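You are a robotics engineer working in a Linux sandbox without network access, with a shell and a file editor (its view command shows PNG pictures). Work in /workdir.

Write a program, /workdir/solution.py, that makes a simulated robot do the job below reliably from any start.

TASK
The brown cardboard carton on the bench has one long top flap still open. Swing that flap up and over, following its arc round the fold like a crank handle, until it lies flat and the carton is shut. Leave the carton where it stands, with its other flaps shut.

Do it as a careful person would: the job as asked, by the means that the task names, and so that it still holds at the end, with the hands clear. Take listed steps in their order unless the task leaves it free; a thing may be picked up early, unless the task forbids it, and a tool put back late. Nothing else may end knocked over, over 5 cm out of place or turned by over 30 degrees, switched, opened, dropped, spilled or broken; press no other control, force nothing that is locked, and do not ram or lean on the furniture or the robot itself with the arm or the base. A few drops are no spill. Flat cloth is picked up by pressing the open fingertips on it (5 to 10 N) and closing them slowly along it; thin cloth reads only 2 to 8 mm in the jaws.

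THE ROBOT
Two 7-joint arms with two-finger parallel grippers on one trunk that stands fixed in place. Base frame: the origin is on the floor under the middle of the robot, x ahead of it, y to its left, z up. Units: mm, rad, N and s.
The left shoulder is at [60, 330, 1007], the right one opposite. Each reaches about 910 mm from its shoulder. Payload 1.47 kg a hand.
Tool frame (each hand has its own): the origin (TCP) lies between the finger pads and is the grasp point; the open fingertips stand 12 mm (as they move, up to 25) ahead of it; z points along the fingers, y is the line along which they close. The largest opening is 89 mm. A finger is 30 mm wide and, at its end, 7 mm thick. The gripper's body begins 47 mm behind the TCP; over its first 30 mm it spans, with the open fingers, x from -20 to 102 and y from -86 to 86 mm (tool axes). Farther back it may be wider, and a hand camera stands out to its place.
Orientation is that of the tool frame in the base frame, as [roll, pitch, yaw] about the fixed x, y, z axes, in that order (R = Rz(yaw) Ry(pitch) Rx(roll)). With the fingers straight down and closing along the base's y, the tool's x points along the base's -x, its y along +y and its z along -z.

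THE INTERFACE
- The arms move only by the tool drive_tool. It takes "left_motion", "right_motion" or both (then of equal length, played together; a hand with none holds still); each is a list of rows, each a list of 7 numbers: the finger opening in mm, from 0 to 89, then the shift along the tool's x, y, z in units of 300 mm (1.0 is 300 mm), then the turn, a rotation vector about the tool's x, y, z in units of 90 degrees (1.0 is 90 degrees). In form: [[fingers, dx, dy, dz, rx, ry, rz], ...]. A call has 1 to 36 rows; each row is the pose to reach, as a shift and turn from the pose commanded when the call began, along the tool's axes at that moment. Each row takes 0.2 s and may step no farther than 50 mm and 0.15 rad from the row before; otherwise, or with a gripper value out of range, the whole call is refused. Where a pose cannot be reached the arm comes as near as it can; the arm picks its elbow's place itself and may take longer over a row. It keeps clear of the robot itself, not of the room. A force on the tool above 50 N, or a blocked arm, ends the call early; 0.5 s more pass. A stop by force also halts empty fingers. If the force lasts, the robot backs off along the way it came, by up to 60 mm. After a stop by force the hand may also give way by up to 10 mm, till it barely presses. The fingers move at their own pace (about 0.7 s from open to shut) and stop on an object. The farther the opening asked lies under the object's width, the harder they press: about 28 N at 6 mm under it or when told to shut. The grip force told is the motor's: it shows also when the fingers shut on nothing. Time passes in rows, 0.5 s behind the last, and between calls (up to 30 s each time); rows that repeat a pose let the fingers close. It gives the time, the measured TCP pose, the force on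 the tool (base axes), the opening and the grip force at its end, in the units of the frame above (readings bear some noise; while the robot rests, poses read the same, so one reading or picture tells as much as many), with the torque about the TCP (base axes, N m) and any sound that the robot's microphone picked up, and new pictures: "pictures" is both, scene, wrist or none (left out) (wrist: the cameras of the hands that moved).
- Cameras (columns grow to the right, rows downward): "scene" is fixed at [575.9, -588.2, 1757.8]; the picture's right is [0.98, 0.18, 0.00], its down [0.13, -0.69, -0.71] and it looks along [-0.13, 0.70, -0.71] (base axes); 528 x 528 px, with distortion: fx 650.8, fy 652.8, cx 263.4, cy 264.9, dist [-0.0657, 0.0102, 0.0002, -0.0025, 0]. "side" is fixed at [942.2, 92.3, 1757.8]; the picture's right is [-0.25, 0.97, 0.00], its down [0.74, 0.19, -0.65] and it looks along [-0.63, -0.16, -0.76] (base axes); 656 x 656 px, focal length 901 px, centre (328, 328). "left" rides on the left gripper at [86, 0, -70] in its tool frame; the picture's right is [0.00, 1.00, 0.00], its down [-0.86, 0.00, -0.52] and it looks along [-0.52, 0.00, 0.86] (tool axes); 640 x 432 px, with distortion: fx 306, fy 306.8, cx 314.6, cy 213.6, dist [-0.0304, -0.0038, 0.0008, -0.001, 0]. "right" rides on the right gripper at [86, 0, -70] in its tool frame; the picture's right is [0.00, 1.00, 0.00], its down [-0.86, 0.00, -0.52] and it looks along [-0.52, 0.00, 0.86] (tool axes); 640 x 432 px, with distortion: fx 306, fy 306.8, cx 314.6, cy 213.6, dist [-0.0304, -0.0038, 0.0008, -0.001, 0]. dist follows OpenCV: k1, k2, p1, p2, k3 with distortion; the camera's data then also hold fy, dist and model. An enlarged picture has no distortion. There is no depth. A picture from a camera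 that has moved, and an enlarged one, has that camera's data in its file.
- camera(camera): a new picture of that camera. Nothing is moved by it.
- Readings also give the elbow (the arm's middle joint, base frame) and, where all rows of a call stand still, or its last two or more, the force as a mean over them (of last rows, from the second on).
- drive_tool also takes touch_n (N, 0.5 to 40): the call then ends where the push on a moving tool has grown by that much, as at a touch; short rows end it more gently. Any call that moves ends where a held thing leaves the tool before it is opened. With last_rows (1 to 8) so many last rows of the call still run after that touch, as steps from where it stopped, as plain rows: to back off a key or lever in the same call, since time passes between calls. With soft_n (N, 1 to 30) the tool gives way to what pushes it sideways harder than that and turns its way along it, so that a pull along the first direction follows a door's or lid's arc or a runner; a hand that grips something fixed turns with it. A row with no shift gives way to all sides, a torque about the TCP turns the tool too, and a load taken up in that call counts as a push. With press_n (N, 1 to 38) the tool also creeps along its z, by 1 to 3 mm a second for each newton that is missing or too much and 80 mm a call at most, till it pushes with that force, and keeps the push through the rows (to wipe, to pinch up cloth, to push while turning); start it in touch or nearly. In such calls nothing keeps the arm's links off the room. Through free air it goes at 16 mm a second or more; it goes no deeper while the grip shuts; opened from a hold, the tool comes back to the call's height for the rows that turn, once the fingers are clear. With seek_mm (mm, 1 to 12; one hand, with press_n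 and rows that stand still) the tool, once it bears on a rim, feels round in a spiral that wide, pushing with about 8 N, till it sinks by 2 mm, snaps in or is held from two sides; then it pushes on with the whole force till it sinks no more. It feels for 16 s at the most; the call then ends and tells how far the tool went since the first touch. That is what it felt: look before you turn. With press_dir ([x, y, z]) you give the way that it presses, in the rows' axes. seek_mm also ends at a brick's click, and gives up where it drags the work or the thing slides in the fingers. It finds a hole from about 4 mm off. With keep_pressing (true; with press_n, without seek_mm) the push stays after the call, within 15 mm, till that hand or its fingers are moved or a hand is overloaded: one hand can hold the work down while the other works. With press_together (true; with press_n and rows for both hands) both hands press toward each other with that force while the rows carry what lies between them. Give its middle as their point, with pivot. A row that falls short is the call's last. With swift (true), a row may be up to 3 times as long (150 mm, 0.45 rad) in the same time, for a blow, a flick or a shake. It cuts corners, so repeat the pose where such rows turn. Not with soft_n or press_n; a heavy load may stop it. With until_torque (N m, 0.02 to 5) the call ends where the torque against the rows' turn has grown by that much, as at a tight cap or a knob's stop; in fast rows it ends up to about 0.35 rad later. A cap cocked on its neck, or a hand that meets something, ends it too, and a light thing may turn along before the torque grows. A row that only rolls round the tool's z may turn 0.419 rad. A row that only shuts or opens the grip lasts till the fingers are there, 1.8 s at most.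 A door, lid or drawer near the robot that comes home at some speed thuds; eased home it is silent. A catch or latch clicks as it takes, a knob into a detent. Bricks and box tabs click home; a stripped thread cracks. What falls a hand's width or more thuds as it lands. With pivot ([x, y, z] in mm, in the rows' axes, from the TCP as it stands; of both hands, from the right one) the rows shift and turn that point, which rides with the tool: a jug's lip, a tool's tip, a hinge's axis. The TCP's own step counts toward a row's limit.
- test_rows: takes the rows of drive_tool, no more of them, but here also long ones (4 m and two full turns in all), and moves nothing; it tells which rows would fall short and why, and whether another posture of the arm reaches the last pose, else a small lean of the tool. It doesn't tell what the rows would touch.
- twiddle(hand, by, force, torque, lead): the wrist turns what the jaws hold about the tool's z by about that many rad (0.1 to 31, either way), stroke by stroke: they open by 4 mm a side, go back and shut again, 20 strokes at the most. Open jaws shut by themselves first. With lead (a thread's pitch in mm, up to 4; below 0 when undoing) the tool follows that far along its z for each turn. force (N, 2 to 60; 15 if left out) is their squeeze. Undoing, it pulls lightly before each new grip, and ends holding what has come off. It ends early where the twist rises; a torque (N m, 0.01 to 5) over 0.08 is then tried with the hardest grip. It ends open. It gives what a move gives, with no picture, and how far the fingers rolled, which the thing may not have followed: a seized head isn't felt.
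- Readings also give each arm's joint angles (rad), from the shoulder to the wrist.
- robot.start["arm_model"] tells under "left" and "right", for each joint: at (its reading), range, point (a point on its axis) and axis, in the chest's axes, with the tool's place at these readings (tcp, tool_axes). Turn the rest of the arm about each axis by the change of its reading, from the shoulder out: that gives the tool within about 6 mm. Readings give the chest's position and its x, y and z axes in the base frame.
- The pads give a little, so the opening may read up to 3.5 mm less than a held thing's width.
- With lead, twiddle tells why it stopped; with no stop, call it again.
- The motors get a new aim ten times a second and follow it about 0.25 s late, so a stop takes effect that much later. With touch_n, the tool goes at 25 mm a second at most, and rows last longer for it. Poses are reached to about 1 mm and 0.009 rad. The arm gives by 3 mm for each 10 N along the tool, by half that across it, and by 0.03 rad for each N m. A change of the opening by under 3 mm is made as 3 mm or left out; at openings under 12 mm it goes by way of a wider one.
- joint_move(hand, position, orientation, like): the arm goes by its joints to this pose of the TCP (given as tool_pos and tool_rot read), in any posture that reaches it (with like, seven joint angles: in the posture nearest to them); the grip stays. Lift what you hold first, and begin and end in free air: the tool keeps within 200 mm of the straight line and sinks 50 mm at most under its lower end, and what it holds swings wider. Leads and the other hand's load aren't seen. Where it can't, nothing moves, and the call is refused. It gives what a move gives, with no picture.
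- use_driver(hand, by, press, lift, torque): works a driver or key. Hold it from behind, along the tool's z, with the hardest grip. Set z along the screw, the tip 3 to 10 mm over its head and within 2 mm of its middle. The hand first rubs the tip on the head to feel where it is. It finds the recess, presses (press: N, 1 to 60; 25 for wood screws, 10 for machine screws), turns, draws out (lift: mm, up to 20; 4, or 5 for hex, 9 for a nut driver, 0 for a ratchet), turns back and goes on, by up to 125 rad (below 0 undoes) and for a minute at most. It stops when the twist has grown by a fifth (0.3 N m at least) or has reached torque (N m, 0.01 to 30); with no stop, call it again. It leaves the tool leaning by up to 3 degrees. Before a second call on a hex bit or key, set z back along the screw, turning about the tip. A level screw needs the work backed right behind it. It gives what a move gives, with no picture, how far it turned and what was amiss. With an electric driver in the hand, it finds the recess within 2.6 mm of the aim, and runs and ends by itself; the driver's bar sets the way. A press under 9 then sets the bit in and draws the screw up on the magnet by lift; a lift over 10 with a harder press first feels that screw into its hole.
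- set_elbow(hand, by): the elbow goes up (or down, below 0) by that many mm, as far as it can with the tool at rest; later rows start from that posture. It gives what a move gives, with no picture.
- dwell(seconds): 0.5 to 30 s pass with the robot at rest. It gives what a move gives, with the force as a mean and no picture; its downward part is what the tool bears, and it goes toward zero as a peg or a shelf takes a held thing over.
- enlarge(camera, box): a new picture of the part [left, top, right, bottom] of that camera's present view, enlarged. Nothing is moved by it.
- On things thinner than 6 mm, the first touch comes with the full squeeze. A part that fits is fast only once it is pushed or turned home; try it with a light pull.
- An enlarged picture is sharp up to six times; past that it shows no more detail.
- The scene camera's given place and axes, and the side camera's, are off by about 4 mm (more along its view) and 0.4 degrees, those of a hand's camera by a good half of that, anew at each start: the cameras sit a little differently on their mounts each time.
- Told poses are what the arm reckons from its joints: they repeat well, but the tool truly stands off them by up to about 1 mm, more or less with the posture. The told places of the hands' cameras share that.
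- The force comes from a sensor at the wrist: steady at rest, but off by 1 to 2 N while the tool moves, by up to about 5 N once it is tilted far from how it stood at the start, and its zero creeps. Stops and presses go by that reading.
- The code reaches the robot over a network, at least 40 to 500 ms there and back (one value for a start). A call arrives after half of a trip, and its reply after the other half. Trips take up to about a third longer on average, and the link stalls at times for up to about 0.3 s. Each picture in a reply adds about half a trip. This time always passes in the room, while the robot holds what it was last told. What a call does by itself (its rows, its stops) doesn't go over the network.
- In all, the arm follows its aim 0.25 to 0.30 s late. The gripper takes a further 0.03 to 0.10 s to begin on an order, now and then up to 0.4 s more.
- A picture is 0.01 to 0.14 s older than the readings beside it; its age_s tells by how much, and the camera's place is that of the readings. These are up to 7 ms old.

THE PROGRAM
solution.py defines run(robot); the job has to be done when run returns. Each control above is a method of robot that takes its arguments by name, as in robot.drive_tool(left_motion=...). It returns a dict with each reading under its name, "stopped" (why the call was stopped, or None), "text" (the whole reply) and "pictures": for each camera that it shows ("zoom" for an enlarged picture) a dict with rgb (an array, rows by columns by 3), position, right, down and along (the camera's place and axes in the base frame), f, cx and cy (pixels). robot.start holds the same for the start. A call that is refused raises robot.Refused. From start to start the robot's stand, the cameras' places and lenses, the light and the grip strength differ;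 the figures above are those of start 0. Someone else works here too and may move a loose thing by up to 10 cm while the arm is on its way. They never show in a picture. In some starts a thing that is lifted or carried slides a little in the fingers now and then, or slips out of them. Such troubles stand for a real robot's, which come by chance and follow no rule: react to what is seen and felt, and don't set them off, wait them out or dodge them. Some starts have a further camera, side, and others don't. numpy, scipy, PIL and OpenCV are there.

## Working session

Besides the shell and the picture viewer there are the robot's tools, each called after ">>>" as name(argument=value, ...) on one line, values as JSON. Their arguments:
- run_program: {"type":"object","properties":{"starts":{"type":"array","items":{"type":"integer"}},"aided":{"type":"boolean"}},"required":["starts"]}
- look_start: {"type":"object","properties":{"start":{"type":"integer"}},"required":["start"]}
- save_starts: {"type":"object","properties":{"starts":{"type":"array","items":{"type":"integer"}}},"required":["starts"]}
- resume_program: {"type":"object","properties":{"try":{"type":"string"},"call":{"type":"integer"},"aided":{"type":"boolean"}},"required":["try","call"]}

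Start 0 reads:
clock: 0.0
left_tool_pos: [295.2, 124.6, 1305.5]
left_tool_rot: [3.141, 0.0, -3.142]
left_force: [0.0, 0.0, 0.0]
left_wrist_torque: [0.0, 0.0, 0.0]
left_width: 88.8
left_gripper_force: 0.1
left_joint angles: [0.686, -0.218, 0.023, 1.227, 0.005, 2.133, -2.431]
left_elbow: [49.9, 337.0, 1303.8]
right_tool_pos: [295.1, -124.5, 1267.1]
right_tool_rot: [-3.14, 0.0, 3.142]
right_force: [0.0, 0.0, 0.0]
right_wrist_torque: [0.0, 0.0, 0.0]
right_width: 88.8
right_gripper_force: 0.2
right_joint angles: [0.754, -0.323, -0.023, 1.466, -0.009, 1.998, -2.414]
right_elbow: [28.9, -360.1, 1301.9]
chest position: [0.0, -0.1, 1007.2]
chest axes: [[1.0, -0.0002, 0.0], [0.0002, 1.0, 0.0], [0.0, 0.0, 1.0]]
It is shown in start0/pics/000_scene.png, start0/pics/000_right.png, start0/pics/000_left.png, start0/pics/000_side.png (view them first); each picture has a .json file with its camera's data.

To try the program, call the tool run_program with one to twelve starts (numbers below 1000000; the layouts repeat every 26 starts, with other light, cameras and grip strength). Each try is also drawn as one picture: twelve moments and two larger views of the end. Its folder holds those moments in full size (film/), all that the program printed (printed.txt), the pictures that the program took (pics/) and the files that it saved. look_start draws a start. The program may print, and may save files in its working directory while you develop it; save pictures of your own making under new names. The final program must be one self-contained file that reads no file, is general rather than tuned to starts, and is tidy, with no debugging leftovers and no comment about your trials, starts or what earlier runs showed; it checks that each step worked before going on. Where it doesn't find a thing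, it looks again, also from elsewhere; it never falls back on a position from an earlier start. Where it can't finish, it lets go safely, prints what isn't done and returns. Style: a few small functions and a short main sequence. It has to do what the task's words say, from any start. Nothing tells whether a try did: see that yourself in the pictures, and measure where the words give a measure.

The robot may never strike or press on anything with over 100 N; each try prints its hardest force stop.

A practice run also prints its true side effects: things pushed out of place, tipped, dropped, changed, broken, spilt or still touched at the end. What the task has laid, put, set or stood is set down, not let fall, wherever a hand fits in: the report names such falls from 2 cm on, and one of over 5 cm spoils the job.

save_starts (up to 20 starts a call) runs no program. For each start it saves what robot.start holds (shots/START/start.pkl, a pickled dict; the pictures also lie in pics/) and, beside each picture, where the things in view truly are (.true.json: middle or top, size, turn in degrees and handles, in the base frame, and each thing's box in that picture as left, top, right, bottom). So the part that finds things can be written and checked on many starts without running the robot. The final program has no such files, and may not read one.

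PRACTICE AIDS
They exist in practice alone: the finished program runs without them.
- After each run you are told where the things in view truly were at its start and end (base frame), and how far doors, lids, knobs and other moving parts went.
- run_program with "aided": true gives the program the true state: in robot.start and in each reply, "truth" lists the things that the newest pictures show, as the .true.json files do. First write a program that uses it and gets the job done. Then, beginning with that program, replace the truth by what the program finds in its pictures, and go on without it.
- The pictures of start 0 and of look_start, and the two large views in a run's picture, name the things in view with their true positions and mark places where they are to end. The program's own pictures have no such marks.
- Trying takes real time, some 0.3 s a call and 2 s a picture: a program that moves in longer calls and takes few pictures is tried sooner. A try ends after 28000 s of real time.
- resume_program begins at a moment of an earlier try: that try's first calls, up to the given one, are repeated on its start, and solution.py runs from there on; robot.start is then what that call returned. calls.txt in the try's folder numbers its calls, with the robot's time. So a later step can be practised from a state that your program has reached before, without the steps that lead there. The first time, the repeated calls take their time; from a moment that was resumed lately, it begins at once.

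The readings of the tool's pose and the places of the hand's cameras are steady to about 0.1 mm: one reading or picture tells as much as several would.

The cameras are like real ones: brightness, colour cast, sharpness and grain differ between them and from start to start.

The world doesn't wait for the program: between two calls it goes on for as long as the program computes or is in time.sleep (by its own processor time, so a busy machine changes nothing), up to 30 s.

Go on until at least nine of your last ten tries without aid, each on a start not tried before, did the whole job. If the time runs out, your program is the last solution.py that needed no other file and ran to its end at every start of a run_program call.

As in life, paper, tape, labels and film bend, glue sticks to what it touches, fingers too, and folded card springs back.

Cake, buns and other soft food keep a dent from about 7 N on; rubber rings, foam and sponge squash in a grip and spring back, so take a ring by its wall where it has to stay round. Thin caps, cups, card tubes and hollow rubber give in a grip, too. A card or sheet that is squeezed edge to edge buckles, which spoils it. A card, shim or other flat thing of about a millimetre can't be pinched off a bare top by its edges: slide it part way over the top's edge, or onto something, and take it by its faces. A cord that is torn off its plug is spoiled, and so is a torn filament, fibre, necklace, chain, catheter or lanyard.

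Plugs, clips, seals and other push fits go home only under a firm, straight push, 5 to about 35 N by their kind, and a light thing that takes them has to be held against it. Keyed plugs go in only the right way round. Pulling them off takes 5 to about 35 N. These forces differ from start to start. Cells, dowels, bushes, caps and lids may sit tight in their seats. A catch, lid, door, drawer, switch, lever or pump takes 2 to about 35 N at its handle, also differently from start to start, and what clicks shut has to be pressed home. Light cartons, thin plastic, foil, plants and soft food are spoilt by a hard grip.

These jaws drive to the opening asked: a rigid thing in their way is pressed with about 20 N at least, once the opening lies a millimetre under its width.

```bash
cd /workdir; ls -laR . | head -50; cat start0/pics/*.json
```

```text
.:
total 16
drwxr-xr-x  4 agent agent 4096 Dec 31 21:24 .
drwxr-xr-x 22 root  root  4096 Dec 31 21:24 ..
drwxr-xr-x  2 agent agent 4096 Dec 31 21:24 pics
drwxr-xr-x  3 agent agent 4096 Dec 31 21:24 start0

./pics:
total 8
drwxr-xr-x 2 agent agent 4096 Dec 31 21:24 .
drwxr-xr-x 4 agent agent 4096 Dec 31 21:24 ..

./start0:
total 12
drwxr-xr-x 3 agent agent 4096 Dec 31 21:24 .
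drwxr-xr-x 4 agent agent 4096 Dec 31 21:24 ..
drwxr-xr-x 2 agent agent 4096 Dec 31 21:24 pics

./start0/pics:
total 1728
drwxr-xr-x 2 agent agent   4096 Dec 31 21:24 .
drwxr-xr-x 3 agent agent   4096 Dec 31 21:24 ..
-rw-r--r-- 1 agent agent    269 Jan  1  1970 000_left.json
-rw-r--r-- 1 agent agent 419317 Jan  1  1970 000_left.png
-rw-r--r-- 1 agent agent    271 Jan  1  1970 000_right.json
-rw-r--r-- 1 agent agent 397791 Jan  1  1970 000_right.png
-rw-r--r-- 1 agent agent    274 Jan  1  1970 000_scene.json
-rw-r--r-- 1 agent agent 361379 Jan  1  1970 000_scene.png
-rw-r--r-- 1 agent agent    194 Jan  1  1970 000_side.json
-rw-r--r-- 1 agent agent 553031 Jan  1  1970 000_side.png
{"position": [209.1, 124.1, 1375.2], "right": [-0.0002, 1.0, 0.0], "down": [0.8563, 0.0001, 0.5164], "along": [0.5164, 0.0001, -0.8563], "f": 306.0, "cx": 314.6, "cy": 213.6, "fy": 306.8, "dist": [-0.0304, -0.0038, 0.0008, -0.001, 0], "model": "radial", "age_s": 0.128}{"position": [209.5, -123.7, 1337.2], "right": [0.0, 1.0, -0.0017], "down": [0.8561, 0.0009, 0.5167], "along": [0.5167, -0.0015, -0.8561], "f": 306.0, "cx": 314.6, "cy": 213.6, "fy": 306.8, "dist": [-0.0304, -0.0038, 0.0008, -0.001, 0], "model": "radial", "age_s": 0.131}{"position": [575.9, -588.2, 1757.8], "right": [0.9829, 0.184, 0.0], "down": [0.1298, -0.6935, -0.7087], "along": [-0.1304, 0.6966, -0.7055], "f": 650.8, "cx": 263.4, "cy": 264.9, "fy": 652.8, "dist": [-0.0657, 0.0102, 0.0002, -0.0025, 0], "model": "radial", "age_s": 0.104}{"position": [942.2, 92.3, 1757.8], "right": [-0.2482, 0.9687, 0.0], "down": [0.7379, 0.189, -0.6479], "along": [-0.6276, -0.1608, -0.7618], "f": 901.2, "cx": 328.0, "cy": 328.0, "age_s": 0.124}
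```

View /workdir/start0/pics/000_scene.png

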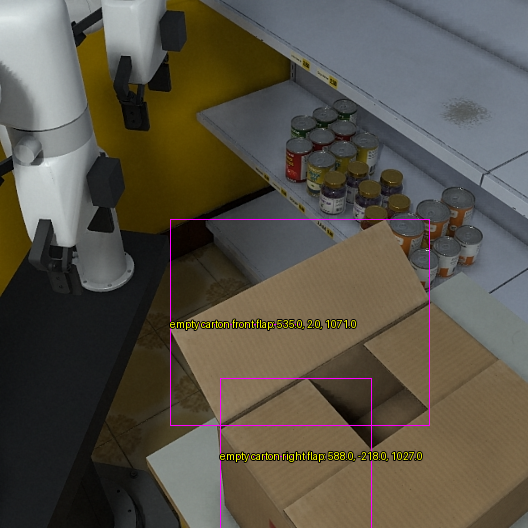

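View /workdir/start0/pics/000_right.png

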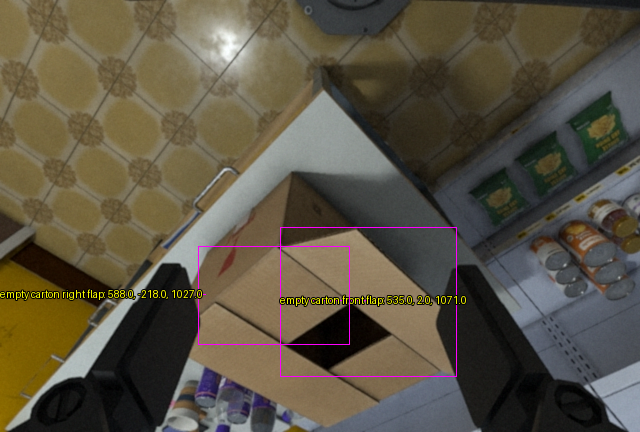

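View /workdir/start0/pics/000_left.png

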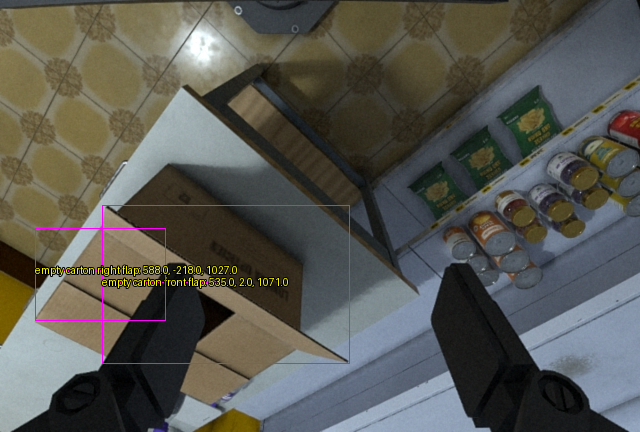

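View /workdir/start0/pics/000_side.png

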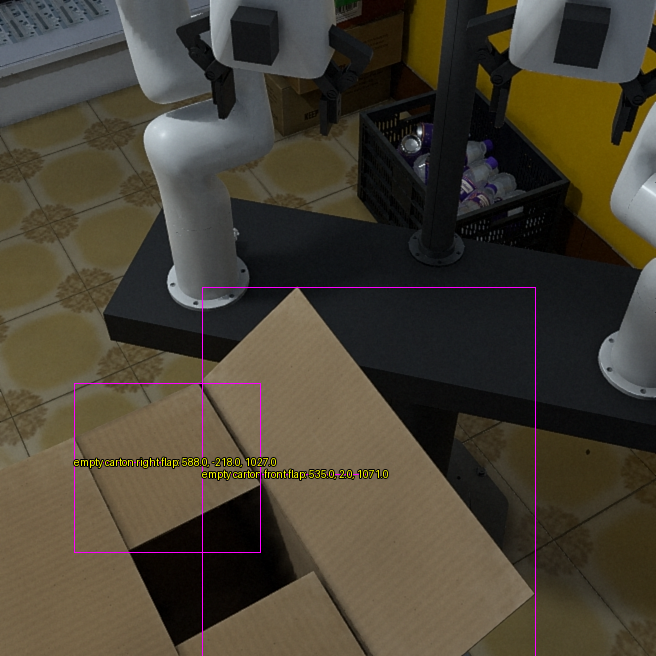

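>>> save_starts(starts=[0,1,2,3,4,5,6,7,8,9,10,11,12,13,14,15,16,17,18,19])

```text
shots/0: start.pkl, pics/000_scene.true.json, pics/000_right.true.json, pics/000_left.true.json, pics/000_side.true.json
shots/1: start.pkl, pics/000_scene.true.json, pics/000_right.true.json, pics/000_left.true.json, pics/000_side.true.json
shots/2: start.pkl, pics/000_scene.true.json, pics/000_right.true.json, pics/000_left.true.json, pics/000_side.true.json
shots/3: start.pkl, pics/000_scene.true.json, pics/000_right.true.json, pics/000_left.true.json, pics/000_side.true.json
shots/4: start.pkl, pics/000_scene.true.json, pics/000_right.true.json, pics/000_left.true.json, pics/000_side.true.json
shots/5: start.pkl, pics/000_scene.true.json, pics/000_right.true.json, pics/000_left.true.json, pics/000_side.true.json
shots/6: start.pkl, pics/000_scene.true.json, pics/000_right.true.json, pics/000_left.true.json, pics/000_side.true.json
shots/7: start.pkl, pics/000_scene.true.json, pics/000_right.true.json, pics/000_left.true.json, pics/000_side.true.json
shots/8: start.pkl, pics/000_scene.true.json, pics/000_right.true.json, pics/000_left.true.json, pics/000_side.true.json
shots/9: start.pkl, pics/000_scene.true.json, pics/000_right.true.json, pics/000_left.true.json, pics/000_side.true.json
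shots/10: start.pkl, pics/000_scene.true.json, pics/000_right.true.json, pics/000_left.true.json, pics/000_side.true.json
shots/11: start.pkl, pics/000_scene.true.json, pics/000_right.true.json, pics/000_left.true.json, pics/000_side.true.json
shots/12: start.pkl, pics/000_scene.true.json, pics/000_right.true.json, pics/000_left.true.json, pics/000_side.true.json
shots/13: start.pkl, pics/000_scene.true.json, pics/000_right.true.json, pics/000_left.true.json, pics/000_side.true.json
shots/14: start.pkl, pics/000_scene.true.json, pics/000_right.true.json, pics/000_left.true.json, pics/000_side.true.json
shots/15: start.pkl, pics/000_scene.true.json, pics/000_right.true.json, pics/000_left.true.json, pics/000_side.true.json
shots/16: start.pkl, pics/000_scene.true.json, pics/000_right.true.json, pics/000_left.true.json, pics/000_side.true.json
shots/17: start.pkl, pics/000_scene.true.json, pics/000_right.true.json, pics/000_left.true.json, pics/000_side.true.json
shots/18: start.pkl, pics/000_scene.true.json, pics/000_right.true.json, pics/000_left.true.json, pics/000_side.true.json
shots/19: start.pkl, pics/000_scene.true.json, pics/000_right.true.json, pics/000_left.true.json, pics/000_side.true.json
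```

```bash
cd /workdir; ls shots/0 shots/0/pics; cat shots/0/pics/*.true.json; python3 -c "
import pickle
d=pickle.load(open('shots/0/start.pkl','rb'))
for k,v in d.items():
    if k=='pictures':
        for c,p in v.items(): print(c,{a:(b if a!='rgb' else b.shape) for a,b in p.items()})
    else: print(k,repr(v))
"; nproc; free -g; python3 -c "import cv2,scipy,numpy;print(cv2.__version__,scipy.__version__,numpy.__version__)"; pip list 2>/dev/null
```

```text
shots/0:
pics
start.pkl

shots/0/pics:
000_left.json
000_left.png
000_left.true.json
000_right.json
000_right.png
000_right.true.json
000_scene.json
000_scene.png
000_scene.true.json
000_side.json
000_side.png
000_side.true.json
{"time_s": 0.0, "things": [{"name": "empty carton front flap", "centre": [535.0, 2.0, 1071.0], "handles": [[499.0, 38.0, 1106.0]], "moves": "turns", "axis": [-0.71, -0.71, 0.0], "pivot": [575.0, -38.0, 1032.0], "now": 55.3, "shut_open": [-90.0, 60.0], "box": [102, 205, 349, 363]}, {"name": "empty carton right flap", "centre": [588.0, -218.0, 1027.0], "handles": [[632.0, -174.0, 1027.0]], "moves": "turns", "axis": [0.71, -0.71, 0.0], "pivot": [539.0, -267.0, 1027.0], "now": -90.0, "shut_open": [-90.0, 60.0], "box": [35, 228, 165, 320]}]}{"time_s": 0.0, "things": [{"name": "empty carton front flap", "centre": [535.0, 2.0, 1071.0], "handles": [[499.0, 38.0, 1106.0]], "moves": "turns", "axis": [-0.71, -0.71, 0.0], "pivot": [575.0, -38.0, 1032.0], "now": 55.3, "shut_open": [-90.0, 60.0], "box": [280, 227, 456, 376]}, {"name": "empty carton right flap", "centre": [588.0, -218.0, 1027.0], "handles": [[632.0, -174.0, 1027.0]], "moves": "turns", "axis": [0.71, -0.71, 0.0], "pivot": [539.0, -267.0, 1027.0], "now": -90.0, "shut_open": [-90.0, 60.0], "box": [198, 246, 349, 344]}]}{"time_s": 0.0, "things":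 [{"name": "empty carton front flap", "centre": [535.0, 2.0, 1071.0], "handles": [[499.0, 38.0, 1106.0]], "moves": "turns", "axis": [-0.71, -0.71, 0.0], "pivot": [575.0, -38.0, 1032.0], "now": 55.3, "shut_open": [-90.0, 60.0], "box": [170, 219, 429, 425]}, {"name": "empty carton right flap", "centre": [588.0, -218.0, 1027.0], "handles": [[632.0, -174.0, 1027.0]], "moves": "turns", "axis": [0.71, -0.71, 0.0], "pivot": [539.0, -267.0, 1027.0], "now": -90.0, "shut_open": [-90.0, 60.0], "box": [220, 378, 371, 535]}]}{"time_s": 0.0, "things": [{"name": "empty carton front flap", "centre": [535.0, 2.0, 1071.0], "handles": [[499.0, 38.0, 1106.0]], "moves": "turns", "axis": [-0.71, -0.71, 0.0], "pivot": [575.0, -38.0, 1032.0], "now": 55.3, "shut_open": [-90.0, 60.0], "box": [202, 287, 535, 656]}, {"name": "empty carton right flap", "centre": [588.0, -218.0, 1027.0], "handles": [[632.0, -174.0, 1027.0]], "moves": "turns", "axis": [0.71, -0.71, 0.0], "pivot": [539.0, -267.0, 1027.0], "now": -90.0, "shut_open": [-90.0, 60.0], "box": [74, 383, 260, 552]}]}stopped None
text 'clock: 0.0\nleft_tool_pos: [295.2, 124.6, 1305.5]\nleft_tool_rot: [3.141, 0.0, -3.142]\nleft_force: [0.0, 0.0, 0.0]\nleft_wrist_torque: [0.0, 0.0, 0.0]\nleft_width: 88.8\nleft_gripper_force: 0.1\nleft_joint angles: [0.686, -0.218, 0.023, 1.227, 0.005, 2.133, -2.431]\nleft_elbow: [49.9, 337.0, 1303.8]\nright_tool_pos: [295.1, -124.5, 1267.1]\nright_tool_rot: [-3.14, 0.0, 3.142]\nright_force: [0.0, 0.0, 0.0]\nright_wrist_torque: [0.0, 0.0, 0.0]\nright_width: 88.8\nright_gripper_force: 0.2\nright_joint angles: [0.754, -0.323, -0.023, 1.466, -0.009, 1.998, -2.414]\nright_elbow: [28.9, -360.1, 1301.9]\nchest position: [0.0, -0.1, 1007.2]\nchest axes: [[1.0, -0.0002, 0.0], [0.0002, 1.0, 0.0], [0.0, 0.0, 1.0]]'
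clock 0.0
left_tool_pos [295.2, 124.6, 1305.5]
left_tool_rot [3.141, 0.0, -3.142]
left_force [0.0, 0.0, 0.0]
left_wrist_torque [0.0, 0.0, 0.0]
left_width 88.8
left_gripper_force 0.1
left_joint angles [0.686, -0.218, 0.023, 1.227, 0.005, 2.133, -2.431]
left_elbow [49.9, 337.0, 1303.8]
right_tool_pos [295.1, -124.5, 1267.1]
right_tool_rot [-3.14, 0.0, 3.142]
right_force [0.0, 0.0, 0.0]
right_wrist_torque [0.0, 0.0, 0.0]
right_width 88.8
right_gripper_force 0.2
right_joint angles [0.754, -0.323, -0.023, 1.466, -0.009, 1.998, -2.414]
right_elbow [28.9, -360.1, 1301.9]
chest position [0.0, -0.1, 1007.2]
chest axes [[1.0, -0.0002, 0.0], [0.0002, 1.0, 0.0], [0.0, 0.0, 1.0]]
scene {'position': array([ 575.9, -588.2, 1757.8]), 'right': array([0.9829, 0.184 , 0.    ]), 'down': array([ 0.1298, -0.6935, -0.7087]), 'along': array([-0.1304,  0.6966, -0.7055]), 'f': 650.8, 'cx': 263.4, 'cy': 264.9, 'fy': 652.8, 'dist': array([-0.0657,  0.0102,  0.0002, -0.0025,  0.    ]), 'model': 'radial', 'age_s': 0.104, 'rgb': (528, 528, 3)}
right {'position': array([ 209.5, -123.7, 1337.2]), 'right': array([ 0.    ,  1.    , -0.0017]), 'down': array([0.8561, 0.0009, 0.5167]), 'along': array([ 0.5167, -0.0015, -0.8561]), 'f': 306.0, 'cx': 314.6, 'cy': 213.6, 'fy': 306.8, 'dist': array([-0.0304, -0.0038,  0.0008, -0.001 ,  0.    ]), 'model': 'radial', 'age_s': 0.131, 'rgb': (432, 640, 3)}
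left {'position': array([ 209.1,  124.1, 1375.2]), 'right': array([-2.e-04,  1.e+00,  0.e+00]), 'down': array([8.563e-01, 1.000e-04, 5.164e-01]), 'along': array([ 5.164e-01,  1.000e-04, -8.563e-01]), 'f': 306.0, 'cx': 314.6, 'cy': 213.6, 'fy': 306.8, 'dist': array([-0.0304, -0.0038,  0.0008, -0.001 ,  0.    ]), 'model': 'radial', 'age_s': 0.128, 'rgb': (432, 640, 3)}
side {'position': array([ 942.2,   92.3, 1757.8]), 'right': array([-0.2482,  0.9687,  0.    ]), 'down': array([ 0.7379,  0.189 , -0.6479]), 'along': array([-0.6276, -0.1608, -0.7618]), 'f': 901.2, 'cx': 328.0, 'cy': 328.0, 'age_s': 0.124, 'rgb': (656, 656, 3)}
arm_model {'left': {'at': [0.68539, -0.21834, 0.02321, 1.22784, 0.00593, 2.13227, -2.43055], 'range': [[-3.05433, 3.05433], [-2.02458, 2.05949], [-3.05433, 3.05433], [-0.05236, 3.15905], [-3.05433, 3.05433], [-1.65806, 3.10669], [-3.05433, 3.05433]], 'point': [[60.0, 330.0, 0.0], [60.0, 330.0, 0.0], [10.9, 370.2, 286.0], [49.8, 336.8, 297.4], [237.9, 174.1, 545.3], [237.9, 174.1, 545.3], [295.4, 124.5, 448.3]], 'axis': [[0.0, 0.0, -1.0], [0.633, 0.7742, 0.0], [0.1677, -0.1371, -0.9763], [0.6503, 0.7596, 0.005], [-0.6414, 0.5526, -0.5323], [0.6528, 0.7576, -0.0001], [0.0002, -0.0001, 1.0]], 'slides': [False, False, False, False, False, False, False], 'tcp': [295.4, 124.5, 298.5], 'tool_axes': [[-1.0, 0.0001, 0.0002], [0.0001, 1.0, 0.0001], [-0.0002, 0.0001, -1.0]]}, 'right': {'at': [0.75328, -0.32271, -0.02234, 1.46625, -0.00942, 1.99893, -2.41309], 'range': [[-3.05433, 3.05433], [-2.02458, 2.05949], [-3.05433, 3.05433], [-0.05236, 3.15905], [-3.05433, 3.05433], [-1.65806, 3.10669], [-3.05433, 3.05433]], 'point': [[60.0, -330.0, 0.0], [60.0, -330.0, 0.0], [-7.8, -393.6, 277.9], [29.3, -360.4, 294.5], [238.3, -174.6, 507.0], [238.3, -174.6, 507.0], [295.0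, -124.2, 409.9]], 'axis': [[0.0, 0.0, 1.0], [-0.6841, 0.7294, 0.0], [-0.2314, -0.217, 0.9484], [-0.6685, 0.7437, 0.0071], [0.6788, 0.6062, 0.4144], [-0.6656, 0.7463, -0.0015], [0.0004, -0.0017, -1.0]], 'slides': [False, False, False, False, False, False, False], 'tcp': [295.1, -124.4, 260.1], 'tool_axes': [[-1.0, 0.0003, -0.0004], [0.0003, 1.0, -0.0017], [0.0004, -0.0017, -1.0]]}}
2
               total        used        free      shared  buff/cache   available
Mem:               3           0           3           0           0           3
Swap:              0           0           0
4.12.0 1.16.1 2.3.5
```

>>> save_starts(starts=[20,21,22,23,24,25])

```text
shots/20: start.pkl, pics/000_scene.true.json, pics/000_right.true.json, pics/000_left.true.json, pics/000_side.true.json
shots/21: start.pkl, pics/000_scene.true.json, pics/000_right.true.json, pics/000_left.true.json, pics/000_side.true.json
shots/22: start.pkl, pics/000_scene.true.json, pics/000_right.true.json, pics/000_left.true.json, pics/000_side.true.json
shots/23: start.pkl, pics/000_scene.true.json, pics/000_right.true.json, pics/000_left.true.json, pics/000_side.true.json
shots/24: start.pkl, pics/000_scene.true.json, pics/000_right.true.json, pics/000_left.true.json, pics/000_side.true.json
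shots/25: start.pkl, pics/000_scene.true.json, pics/000_right.true.json, pics/000_left.true.json, pics/000_side.true.json
```

```bash
cd /workdir; cat > summ.py <<'E'
import pickle,json,glob,numpy as np,cv2
for s in range(26):
    d=pickle.load(open(f'shots/{s}/start.pkl','rb'))
    th={}
    for f in glob.glob(f'shots/{s}/pics/*.true.json'):
        for t in json.load(open(f))['things']: th[t['name']]=t
    print(s,[k for k in ('scene','side') if k in d], d['left_tool_pos'],d['right_tool_pos'],d['chest position'])
    for n,t in th.items(): print('    ',n,{k:v for k,v in t.items() if k not in('name','box','moves')})
for cam in ('scene','left','right','side'):
    ims=[]
    for s in range(26):
        d=pickle.load(open(f'shots/{s}/start.pkl','rb'))
        im=d[cam]['rgb'][:,:,::-1].copy() if cam in d else np.zeros((100,100,3),np.uint8)
        im=cv2.resize(im,(400,270) if cam in('left','right') else (330,330),interpolation=cv2.INTER_AREA)
        cv2.putText(im,str(s),(5,25),0,0.9,(0,255,0),2)
        ims.append(im)
    n=5 if cam in('left','right') else 6
    while len(ims)%n: ims.append(np.zeros_like(ims[0]))
    cv2.imwrite(f'pics/all_{cam}.png',np.vstack([np.hstack(ims[i:i+n]) for i in range(0,len(ims),n)]))
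E
python3 summ.py
```

```text
0 [] [295.2, 124.6, 1305.5] [295.1, -124.5, 1267.1] [0.0, -0.1, 1007.2]
     empty carton front flap {'centre': [535.0, 2.0, 1071.0], 'handles': [[499.0, 38.0, 1106.0]], 'axis': [-0.71, -0.71, 0.0], 'pivot': [575.0, -38.0, 1032.0], 'now': 55.3, 'shut_open': [-90.0, 60.0]}
     empty carton right flap {'centre': [588.0, -218.0, 1027.0], 'handles': [[632.0, -174.0, 1027.0]], 'axis': [0.71, -0.71, 0.0], 'pivot': [539.0, -267.0, 1027.0], 'now': -90.0, 'shut_open': [-90.0, 60.0]}
1 [] [281.6, 152.4, 1319.1] [307.3, -88.1, 1294.8] [-0.0, 0.0, 1007.1]
     empty carton front flap {'centre': [535.0, 73.0, 1071.0], 'handles': [[499.0, 109.0, 1106.0]], 'axis': [-0.71, -0.71, 0.0], 'pivot': [575.0, 33.0, 1032.0], 'now': 55.3, 'shut_open': [-90.0, 60.0]}
     empty carton right flap {'centre': [588.0, -148.0, 1027.0], 'handles': [[632.0, -103.0, 1027.0]], 'axis': [0.71, -0.71, 0.0], 'pivot': [539.0, -196.0, 1027.0], 'now': -90.0, 'shut_open': [-90.0, 60.0]}
2 [] [285.9, 145.2, 1289.6] [286.4, -142.4, 1311.9] [0.0, 0.1, 1006.8]
     empty carton front flap {'centre': [571.0, 37.0, 1071.0], 'handles': [[535.0, 73.0, 1106.0]], 'axis': [-0.71, -0.71, 0.0], 'pivot': [610.0, -2.0, 1032.0], 'now': 55.3, 'shut_open': [-90.0, 60.0]}
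     empty carton right flap {'centre': [623.0, -183.0, 1027.0], 'handles': [[667.0, -139.0, 1027.0]], 'axis': [0.71, -0.71, 0.0], 'pivot': [575.0, -231.0, 1027.0], 'now': -90.0, 'shut_open': [-90.0, 60.0]}
3 [] [300.6, 110.9, 1302.5] [293.1, -129.1, 1298.0] [0.1, 0.1, 1007.1]
     empty carton front flap {'centre': [535.0, 2.0, 1071.0], 'handles': [[499.0, 38.0, 1106.0]], 'axis': [-0.71, -0.71, 0.0], 'pivot': [575.0, -38.0, 1032.0], 'now': 55.3, 'shut_open': [-90.0, 60.0]}
     empty carton right flap {'centre': [588.0, -218.0, 1027.0], 'handles': [[632.0, -174.0, 1027.0]], 'axis': [0.71, -0.71, 0.0], 'pivot': [539.0, -267.0, 1027.0], 'now': -90.0, 'shut_open': [-90.0, 60.0]}
4 [] [282.1, 152.3, 1314.2] [301.8, -107.6, 1267.1] [-0.1, -0.1, 1006.9]
     empty carton front flap {'centre': [535.0, 73.0, 1071.0], 'handles': [[499.0, 109.0, 1106.0]], 'axis': [-0.71, -0.71, 0.0], 'pivot': [575.0, 33.0, 1032.0], 'now': 55.3, 'shut_open': [-90.0, 60.0]}
     empty carton right flap {'centre': [588.0, -148.0, 1027.0], 'handles': [[632.0, -103.0, 1027.0]], 'axis': [0.71, -0.71, 0.0], 'pivot': [539.0, -196.0, 1027.0], 'now': -90.0, 'shut_open': [-90.0, 60.0]}
5 [] [303.4, 102.0, 1266.5] [293.2, -128.2, 1267.6] [0.0, -0.0, 1007.1]
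     empty carton front flap {'centre': [571.0, 37.0, 1071.0], 'handles': [[535.0, 73.0, 1106.0]], 'axis': [-0.71, -0.71, 0.0], 'pivot': [610.0, -2.0, 1032.0], 'now': 55.3, 'shut_open': [-90.0, 60.0]}
     empty carton right flap {'centre': [623.0, -183.0, 1027.0], 'handles': [[667.0, -139.0, 1027.0]], 'axis': [0.71, -0.71, 0.0], 'pivot': [575.0, -231.0, 1027.0], 'now': -90.0, 'shut_open': [-90.0, 60.0]}
6 [] [310.1, 81.9, 1267.5] [282.9, -150.0, 1297.1] [0.1, 0.1, 1007.1]
     empty carton front flap {'centre': [535.0, 2.0, 1071.0], 'handles': [[499.0, 38.0, 1106.0]], 'axis': [-0.71, -0.71, 0.0], 'pivot': [575.0, -38.0, 1032.0], 'now': 55.3, 'shut_open': [-90.0, 60.0]}
     empty carton right flap {'centre': [588.0, -218.0, 1027.0], 'handles': [[632.0, -174.0, 1027.0]], 'axis': [0.71, -0.71, 0.0], 'pivot': [539.0, -267.0, 1027.0], 'now': -90.0, 'shut_open': [-90.0, 60.0]}
7 [] [298.7, 115.8, 1296.5] [301.7, -109.7, 1267.0] [-0.0, 0.1, 1006.9]
     empty carton front flap {'centre': [535.0, 73.0, 1071.0], 'handles': [[499.0, 109.0, 1106.0]], 'axis': [-0.71, -0.71, 0.0], 'pivot': [575.0, 33.0, 1032.0], 'now': 55.3, 'shut_open': [-90.0, 60.0]}
     empty carton right flap {'centre': [588.0, -148.0, 1027.0], 'handles': [[632.0, -103.0, 1027.0]], 'axis': [0.71, -0.71, 0.0], 'pivot': [539.0, -196.0, 1027.0], 'now': -90.0, 'shut_open': [-90.0, 60.0]}
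8 [] [298.0, 119.1, 1266.6] [339.5, -194.6, 1266.3] [0.0, -0.0, 1007.4]
     empty carton front flap {'centre': [571.0, 37.0, 1071.0], 'handles': [[535.0, 73.0, 1106.0]], 'axis': [-0.71, -0.71, 0.0], 'pivot': [610.0, -2.0, 1032.0], 'now': 55.3, 'shut_open': [-90.0, 60.0]}
     empty carton right flap {'centre': [623.0, -183.0, 1027.0], 'handles': [[667.0, -139.0, 1027.0]], 'axis': [0.71, -0.71, 0.0], 'pivot': [575.0, -231.0, 1027.0], 'now': -90.0, 'shut_open': [-90.0, 60.0]}
9 [] [303.3, 103.0, 1267.1] [339.2, -196.4, 1267.2] [0.0, -0.0, 1007.1]
     empty carton front flap {'centre': [535.0, 2.0, 1071.0], 'handles': [[499.0, 38.0, 1106.0]], 'axis': [-0.71, -0.71, 0.0], 'pivot': [575.0, -38.0, 1032.0], 'now': 55.3, 'shut_open': [-90.0, 60.0]}
     empty carton right flap {'centre': [588.0, -218.0, 1027.0], 'handles': [[632.0, -174.0, 1027.0]], 'axis': [0.71, -0.71, 0.0], 'pivot': [539.0, -267.0, 1027.0], 'now': -90.0, 'shut_open': [-90.0, 60.0]}
     empty carton back flap {'centre': [721.0, -183.0, 1032.0], 'handles': [[677.0, -139.0, 1032.0]], 'axis': [0.71, 0.71, 0.0], 'pivot': [769.0, -231.0, 1032.0], 'now': -90.0, 'shut_open': [-90.0, 60.0]}
10 [] [301.1, 110.6, 1304.8] [303.1, -102.9, 1267.4] [-0.2, 0.1, 1006.9]
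     empty carton front flap {'centre': [535.0, 73.0, 1071.0], 'handles': [[499.0, 109.0, 1106.0]], 'axis': [-0.71, -0.71, 0.0], 'pivot': [575.0, 33.0, 1032.0], 'now': 55.3, 'shut_open': [-90.0, 60.0]}
     empty carton right flap {'centre': [588.0, -148.0, 1027.0], 'handles': [[632.0, -103.0, 1027.0]], 'axis': [0.71, -0.71, 0.0], 'pivot': [539.0, -196.0, 1027.0], 'now': -90.0, 'shut_open': [-90.0, 60.0]}
11 [] [280.5, 524.4, 1267.4] [354.7, -167.9, 1267.4] [0.1, 0.1, 1007.0]
     empty carton front flap {'centre': [571.0, 37.0, 1071.0], 'handles': [[535.0, 73.0, 1106.0]], 'axis': [-0.71, -0.71, 0.0], 'pivot': [610.0, -2.0, 1032.0], 'now': 55.3, 'shut_open': [-90.0, 60.0]}
     empty carton right flap {'centre': [623.0, -183.0, 1027.0], 'handles': [[667.0, -139.0, 1027.0]], 'axis': [0.71, -0.71, 0.0], 'pivot': [575.0, -231.0, 1027.0], 'now': -90.0, 'shut_open': [-90.0, 60.0]}
12 [] [293.4, 127.8, 1267.1] [274.6, -165.3, 1312.9] [0.1, -0.0, 1007.1]
     empty carton front flap {'centre': [535.0, 2.0, 1071.0], 'handles': [[499.0, 38.0, 1106.0]], 'axis': [-0.71, -0.71, 0.0], 'pivot': [575.0, -37.0, 1032.0], 'now': 55.3, 'shut_open': [-90.0, 60.0]}
     empty carton right flap {'centre': [588.0, -218.0, 1027.0], 'handles': [[632.0, -174.0, 1027.0]], 'axis': [0.71, -0.71, 0.0], 'pivot': [540.0, -267.0, 1027.0], 'now': -90.0, 'shut_open': [-90.0, 60.0]}
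13 [] [268.6, 536.7, 1267.3] [355.6, -162.6, 1267.3] [-0.1, 0.1, 1007.0]
     empty carton front flap {'centre': [535.0, 73.0, 1071.0], 'handles': [[499.0, 109.0, 1106.0]], 'axis': [-0.71, -0.71, 0.0], 'pivot': [575.0, 33.0, 1032.0], 'now': 55.3, 'shut_open': [-90.0, 60.0]}
     empty carton right flap {'centre': [588.0, -148.0, 1027.0], 'handles': [[632.0, -103.0, 1027.0]], 'axis': [0.71, -0.71, 0.0], 'pivot': [539.0, -196.0, 1027.0], 'now': -90.0, 'shut_open': [-90.0, 60.0]}
     empty carton back flap {'centre': [721.0, -113.0, 1032.0], 'handles': [[677.0, -69.0, 1032.0]], 'axis': [0.71, 0.71, 0.0], 'pivot': [769.0, -161.0, 1032.0], 'now': -90.0, 'shut_open': [-90.0, 60.0]}
14 [] [298.7, 115.3, 1267.2] [302.8, -103.8, 1300.3] [-0.1, 0.0, 1007.0]
     empty carton front flap {'centre': [571.0, 37.0, 1071.0], 'handles': [[535.0, 73.0, 1106.0]], 'axis': [-0.71, -0.71, 0.0], 'pivot': [610.0, -2.0, 1032.0], 'now': 55.3, 'shut_open': [-90.0, 60.0]}
     empty carton right flap {'centre': [623.0, -183.0, 1027.0], 'handles': [[667.0, -139.0, 1027.0]], 'axis': [0.71, -0.71, 0.0], 'pivot': [575.0, -231.0, 1027.0], 'now': -90.0, 'shut_open': [-90.0, 60.0]}
15 [] [291.5, 510.8, 1267.3] [338.5, -198.4, 1266.9] [-0.0, 0.1, 1007.0]
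     empty carton front flap {'centre': [535.0, 2.0, 1071.0], 'handles': [[499.0, 38.0, 1106.0]], 'axis': [-0.71, -0.71, 0.0], 'pivot': [575.0, -38.0, 1032.0], 'now': 55.3, 'shut_open': [-90.0, 60.0]}
     empty carton right flap {'centre': [588.0, -218.0, 1027.0], 'handles': [[632.0, -174.0, 1027.0]], 'axis': [0.71, -0.71, 0.0], 'pivot': [539.0, -267.0, 1027.0], 'now': -90.0, 'shut_open': [-90.0, 60.0]}
     empty carton back flap {'centre': [721.0, -183.0, 1032.0], 'handles': [[677.0, -139.0, 1032.0]], 'axis': [0.71, 0.71, 0.0], 'pivot': [769.0, -231.0, 1032.0], 'now': -90.0, 'shut_open': [-90.0, 60.0]}
16 [] [293.3, 130.4, 1266.4] [306.6, -92.7, 1267.0] [-0.1, -0.0, 1006.9]
     empty carton front flap {'centre': [535.0, 73.0, 1071.0], 'handles': [[499.0, 109.0, 1106.0]], 'axis': [-0.71, -0.71, 0.0], 'pivot': [575.0, 33.0, 1032.0], 'now': 55.3, 'shut_open': [-90.0, 60.0]}
     empty carton right flap {'centre': [588.0, -148.0, 1027.0], 'handles': [[632.0, -103.0, 1027.0]], 'axis': [0.71, -0.71, 0.0], 'pivot': [539.0, -196.0, 1027.0], 'now': -90.0, 'shut_open': [-90.0, 60.0]}
17 [] [291.9, 132.2, 1311.6] [296.3, -121.8, 1266.8] [0.0, 0.0, 1006.9]
     empty carton front flap {'centre': [571.0, 37.0, 1071.0], 'handles': [[535.0, 73.0, 1106.0]], 'axis': [-0.71, -0.71, 0.0], 'pivot': [610.0, -2.0, 1032.0], 'now': 55.3, 'shut_open': [-90.0, 60.0]}
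     empty carton right flap {'centre': [623.0, -183.0, 1027.0], 'handles': [[667.0, -139.0, 1027.0]], 'axis': [0.71, -0.71, 0.0], 'pivot': [575.0, -231.0, 1027.0], 'now': -90.0, 'shut_open': [-90.0, 60.0]}
18 [] [294.1, 126.8, 1286.7] [305.2, -97.7, 1287.8] [-0.0, 0.0, 1007.0]
     empty carton front flap {'centre': [535.0, 73.0, 1071.0], 'handles': [[499.0, 109.0, 1106.0]], 'axis': [-0.71, -0.71, 0.0], 'pivot': [575.0, 33.0, 1032.0], 'now': 55.3, 'shut_open': [-90.0, 60.0]}
     empty carton right flap {'centre': [588.0, -147.0, 1027.0], 'handles': [[632.0, -103.0, 1027.0]], 'axis': [0.71, -0.71, 0.0], 'pivot': [540.0, -196.0, 1027.0], 'now': -90.0, 'shut_open': [-90.0, 60.0]}
19 [] [299.9, 112.4, 1267.1] [293.0, -129.7, 1266.4] [-0.0, 0.0, 1006.9]
     empty carton front flap {'centre': [571.0, 37.0, 1071.0], 'handles': [[535.0, 73.0, 1106.0]], 'axis': [-0.71, -0.71, 0.0], 'pivot': [610.0, -2.0, 1032.0], 'now': 55.3, 'shut_open': [-90.0, 60.0]}
     empty carton right flap {'centre': [623.0, -183.0, 1027.0], 'handles': [[667.0, -139.0, 1027.0]], 'axis': [0.71, -0.71, 0.0], 'pivot': [575.0, -231.0, 1027.0], 'now': -90.0, 'shut_open': [-90.0, 60.0]}
20 [] [301.3, 107.8, 1289.3] [300.9, -108.8, 1267.2] [-0.1, -0.1, 1007.0]
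     empty carton front flap {'centre': [571.0, 37.0, 1071.0], 'handles': [[535.0, 73.0, 1106.0]], 'axis': [-0.71, -0.71, 0.0], 'pivot': [610.0, -2.0, 1032.0], 'now': 55.3, 'shut_open': [-90.0, 60.0]}
     empty carton right flap {'centre': [623.0, -183.0, 1027.0], 'handles': [[667.0, -139.0, 1027.0]], 'axis': [0.71, -0.71, 0.0], 'pivot': [575.0, -231.0, 1027.0], 'now': -90.0, 'shut_open': [-90.0, 60.0]}
21 [] [280.0, 524.8, 1267.5] [341.7, -190.9, 1267.4] [-0.0, 0.0, 1006.9]
     empty carton front flap {'centre': [571.0, 37.0, 1071.0], 'handles': [[535.0, 73.0, 1106.0]], 'axis': [-0.71, -0.71, 0.0], 'pivot': [610.0, -2.0, 1032.0], 'now': 55.3, 'shut_open': [-90.0, 60.0]}
     empty carton right flap {'centre': [623.0, -183.0, 1027.0], 'handles': [[667.0, -139.0, 1027.0]], 'axis': [0.71, -0.71, 0.0], 'pivot': [575.0, -231.0, 1027.0], 'now': -90.0, 'shut_open': [-90.0, 60.0]}
22 [] [300.0, 113.4, 1267.4] [347.5, -179.8, 1267.5] [-0.2, -0.1, 1006.9]
     empty carton front flap {'centre': [571.0, 37.0, 1071.0], 'handles': [[535.0, 73.0, 1106.0]], 'axis': [-0.71, -0.71, 0.0], 'pivot': [610.0, -2.0, 1032.0], 'now': 55.3, 'shut_open': [-90.0, 60.0]}
     empty carton right flap {'centre': [623.0, -183.0, 1027.0], 'handles': [[667.0, -139.0, 1027.0]], 'axis': [0.71, -0.71, 0.0], 'pivot': [575.0, -231.0, 1027.0], 'now': -90.0, 'shut_open': [-90.0, 60.0]}
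23 [] [301.4, 107.2, 1267.0] [347.7, -180.8, 1267.0] [-0.1, -0.2, 1006.9]
     empty carton front flap {'centre': [571.0, 37.0, 1071.0], 'handles': [[535.0, 73.0, 1106.0]], 'axis': [-0.71, -0.71, 0.0], 'pivot': [610.0, -2.0, 1032.0], 'now': 55.3, 'shut_open': [-90.0, 60.0]}
     empty carton right flap {'centre': [623.0, -183.0, 1027.0], 'handles': [[667.0, -139.0, 1027.0]], 'axis': [0.71, -0.71, 0.0], 'pivot': [575.0, -231.0, 1027.0], 'now': -90.0, 'shut_open': [-90.0, 60.0]}
24 [] [292.3, 130.1, 1267.3] [342.2, -190.2, 1267.0] [-0.0, 0.0, 1007.0]
     empty carton front flap {'centre': [571.0, 37.0, 1071.0], 'handles': [[535.0, 73.0, 1106.0]], 'axis': [-0.71, -0.71, 0.0], 'pivot': [610.0, -2.0, 1032.0], 'now': 55.3, 'shut_open': [-90.0, 60.0]}
     empty carton right flap {'centre': [623.0, -183.0, 1027.0], 'handles': [[667.0, -139.0, 1027.0]], 'axis': [0.71, -0.71, 0.0], 'pivot': [575.0, -231.0, 1027.0], 'now': -90.0, 'shut_open': [-90.0, 60.0]}
25 [] [304.8, 98.7, 1267.2] [301.6, -108.4, 1266.5] [-0.1, 0.2, 1007.0]
     empty carton front flap {'centre': [571.0, 37.0, 1071.0], 'handles': [[535.0, 73.0, 1106.0]], 'axis': [-0.71, -0.71, 0.0], 'pivot': [610.0, -2.0, 1032.0], 'now': 55.3, 'shut_open': [-90.0, 60.0]}
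     empty carton right flap {'centre': [623.0, -183.0, 1027.0], 'handles': [[667.0, -139.0, 1027.0]], 'axis': [0.71, -0.71, 0.0], 'pivot': [575.0, -231.0, 1027.0], 'now': -90.0, 'shut_open': [-90.0, 60.0]}
```

```bash
cd /workdir; cat > summ2.py <<'E'
import pickle,json,glob,numpy as np,cv2
for s in range(26):
    d=pickle.load(open(f'shots/{s}/start.pkl','rb'))
    P=d['pictures']
    print(s,[(k,np.round(P[k]['position']).tolist(),P[k]['f'],P[k]['rgb'].shape[:2]) for k in P if k in ('scene','side')],P['left']['f'],P['left']['rgb'].shape, d['left_tool_rot'],d['right_tool_rot'])
for cam in ('scene','left','right','side'):
    ims=[]
    for s in range(26):
        d=pickle.load(open(f'shots/{s}/start.pkl','rb'))['pictures']
        im=d[cam]['rgb'][:,:,::-1].copy() if cam in d else np.zeros((100,100,3),np.uint8)
        im=cv2.resize(im,(400,270) if cam in('left','right') else (330,330),interpolation=cv2.INTER_AREA)
        cv2.putText(im,str(s),(5,25),0,0.9,(0,255,0),2)
        ims.append(im)
    n=5 if cam in('left','right') else 6
    while len(ims)%n: ims.append(np.zeros_like(ims[0]))
    cv2.imwrite(f'pics/all_{cam}.png',np.vstack([np.hstack(ims[i:i+n]) for i in range(0,len(ims),n)]))
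E
python3 summ2.py
```

```text
0 [('scene', [576.0, -588.0, 1758.0], 650.8, (528, 528)), ('side', [942.0, 92.0, 1758.0], 901.2, (656, 656))] 306.0 (432, 640, 3) [3.141, 0.0, -3.142] [-3.14, 0.0, 3.142]
1 [('scene', [1060.0, 45.0, 1631.0], 610.8, (528, 528)), ('side', [618.0, 604.0, 1631.0], 811.3, (656, 656))] 306.0 (432, 640, 3) [-3.141, -0.002, 3.14] [3.14, 0.0, -3.14]
2 [('scene', [910.0, 377.0, 1674.0], 559.1, (528, 528)), ('side', [1000.0, -334.0, 1674.0], 826.7, (656, 656))] 306.0 (432, 640, 3) [3.14, 0.0, -3.142] [3.141, 0.002, -3.138]
3 [('scene', [697.0, -441.0, 1829.0], 646.2, (528, 528)), ('side', [652.0, 313.0, 1838.0], 789.5, (656, 656))] 306.0 (432, 640, 3) [3.142, 0.0, 3.141] [-3.141, 0.0, 3.142]
4 [('scene', [947.0, -68.0, 1770.0], 587.4, (528, 528)), ('side', [1020.0, 479.0, 2019.0], 901.2, (656, 656))] 306.0 (432, 640, 3) [3.141, 0.0, -3.142] [-3.142, 0.0, -3.141]
5 [('scene', [990.0, 132.0, 1730.0], 649.8, (528, 528)), ('side', [882.0, -554.0, 1611.0], 901.2, (656, 656))] 306.0 (432, 640, 3) [3.14, -0.002, -3.142] [-3.14, 0.002, -3.14]
6 [('scene', [744.0, -637.0, 1631.0], 650.8, (528, 528)), ('side', [636.0, 775.0, 1902.0], 901.2, (656, 656))] 306.0 (432, 640, 3) [-3.142, 0.002, 3.142] [3.14, -0.003, -3.141]
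7 [('scene', [915.0, -266.0, 1744.0], 594.7, (528, 528)), ('side', [678.0, -786.0, 1984.0], 901.2, (656, 656))] 306.0 (432, 640, 3) [3.141, 0.0, 3.14] [3.141, -0.001, 3.14]
8 [('scene', [725.0, -517.0, 1778.0], 650.8, (528, 528)), ('side', [1000.0, 44.0, 1746.0], 863.8, (656, 656))] 306.0 (432, 640, 3) [3.14, 0.0, 3.14] [3.141, -0.002, 3.137]
9 [('scene', [741.0, -625.0, 1644.0], 650.8, (528, 528)), ('side', [550.0, 436.0, 1771.0], 886.2, (656, 656))] 306.0 (432, 640, 3) [3.141, 0.0, 3.142] [3.141, 0.0, 3.14]
10 [('scene', [663.0, -554.0, 1702.0], 650.8, (528, 528)), ('side', [1281.0, 8.0, 1923.0], 901.2, (656, 656))] 306.0 (432, 640, 3) [3.14, -0.002, 3.142] [3.14, 0.0, 3.142]
11 [('scene', [881.0, -304.0, 1821.0], 510.3, (528, 528)), ('side', [928.0, 393.0, 1855.0], 531.6, (656, 656))] 306.0 (432, 640, 3) [3.14, 0.0, 3.142] [3.142, 0.0, 3.138]
12 [('scene', [713.0, -490.0, 1803.0], 650.8, (528, 528)), ('side', [780.0, 566.0, 2064.0], 901.2, (656, 656))] 306.0 (432, 640, 3) [-3.142, 0.0, 3.14] [3.14, 0.002, 3.141]
13 [('scene', [1011.0, -6.0, 1780.0], 503.3, (528, 528)), ('side', [742.0, 679.0, 1780.0], 561.4, (656, 656))] 306.0 (432, 640, 3) [3.142, 0.0, 3.14] [-3.142, 0.0, -3.14]
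14 [('scene', [1116.0, -22.0, 1598.0], 607.4, (528, 528)), ('side', [626.0, 433.0, 1799.0], 803.5, (656, 656))] 306.0 (432, 640, 3) [-3.142, 0.0, -3.141] [3.141, 0.002, -3.141]
15 [('scene', [973.0, 210.0, 1863.0], 439.1, (528, 528)), ('side', [717.0, -411.0, 1863.0], 687.5, (656, 656))] 306.0 (432, 640, 3) [3.141, 0.0, -3.14] [-3.14, 0.0, -3.141]
16 [('scene', [1000.0, 56.0, 1709.0], 618.4, (528, 528)), ('side', [844.0, -751.0, 1934.0], 901.2, (656, 656))] 306.0 (432, 640, 3) [3.14, 0.0, -3.137] [3.141, 0.0, 3.141]
17 [('scene', [745.0, 539.0, 1634.0], 545.5, (528, 528)), ('side', [627.0, -675.0, 1634.0], 890.2, (656, 656))] 306.0 (432, 640, 3) [-3.14, 0.0, -3.14] [-3.14, 0.0, -3.141]
18 [('scene', [683.0, -501.0, 1743.0], 650.8, (528, 528)), ('side', [971.0, 38.0, 1743.0], 850.6, (656, 656))] 306.0 (432, 640, 3) [3.14, -0.004, -3.14] [-3.138, -0.003, 3.142]
19 [('scene', [968.0, -452.0, 2130.0], 650.8, (528, 528)), ('side', [554.0, 388.0, 1848.0], 840.8, (656, 656))] 306.0 (432, 640, 3) [3.141, 0.0, 3.141] [-3.14, -0.002, 3.142]
20 [('scene', [992.0, 8.0, 1760.0], 608.6, (528, 528)), ('side', [605.0, 477.0, 1760.0], 811.7, (656, 656))] 306.0 (432, 640, 3) [3.141, 0.002, 3.14] [-3.14, 0.0, 3.141]
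21 [('scene', [1092.0, 146.0, 1746.0], 477.1, (528, 528)), ('side', [608.0, 778.0, 1746.0], 651.4, (656, 656))] 306.0 (432, 640, 3) [3.141, 0.0, -3.14] [3.141, 0.0, 3.14]
22 [('scene', [782.0, -548.0, 1705.0], 650.8, (528, 528)), ('side', [1048.0, 78.0, 1681.0], 859.3, (656, 656))] 306.0 (432, 640, 3) [3.141, 0.0, -3.141] [-3.14, 0.002, 3.142]
23 [('scene', [724.0, 388.0, 1788.0], 579.6, (528, 528)), ('side', [761.0, -514.0, 1753.0], 901.2, (656, 656))] 306.0 (432, 640, 3) [3.141, -0.002, 3.141] [3.141, 0.0, -3.141]
24 [('scene', [771.0, -526.0, 1739.0], 650.8, (528, 528)), ('side', [1268.0, -188.0, 1969.0], 901.2, (656, 656))] 306.0 (432, 640, 3) [-3.14, 0.0, -3.141] [-3.141, 0.0, 3.141]
25 [('scene', [1010.0, -253.0, 1701.0], 612.2, (528, 528)), ('side', [815.0, 348.0, 1763.0], 828.3, (656, 656))] 306.0 (432, 640, 3) [3.142, 0.0, -3.142] [-3.14, -0.002, 3.141]
```

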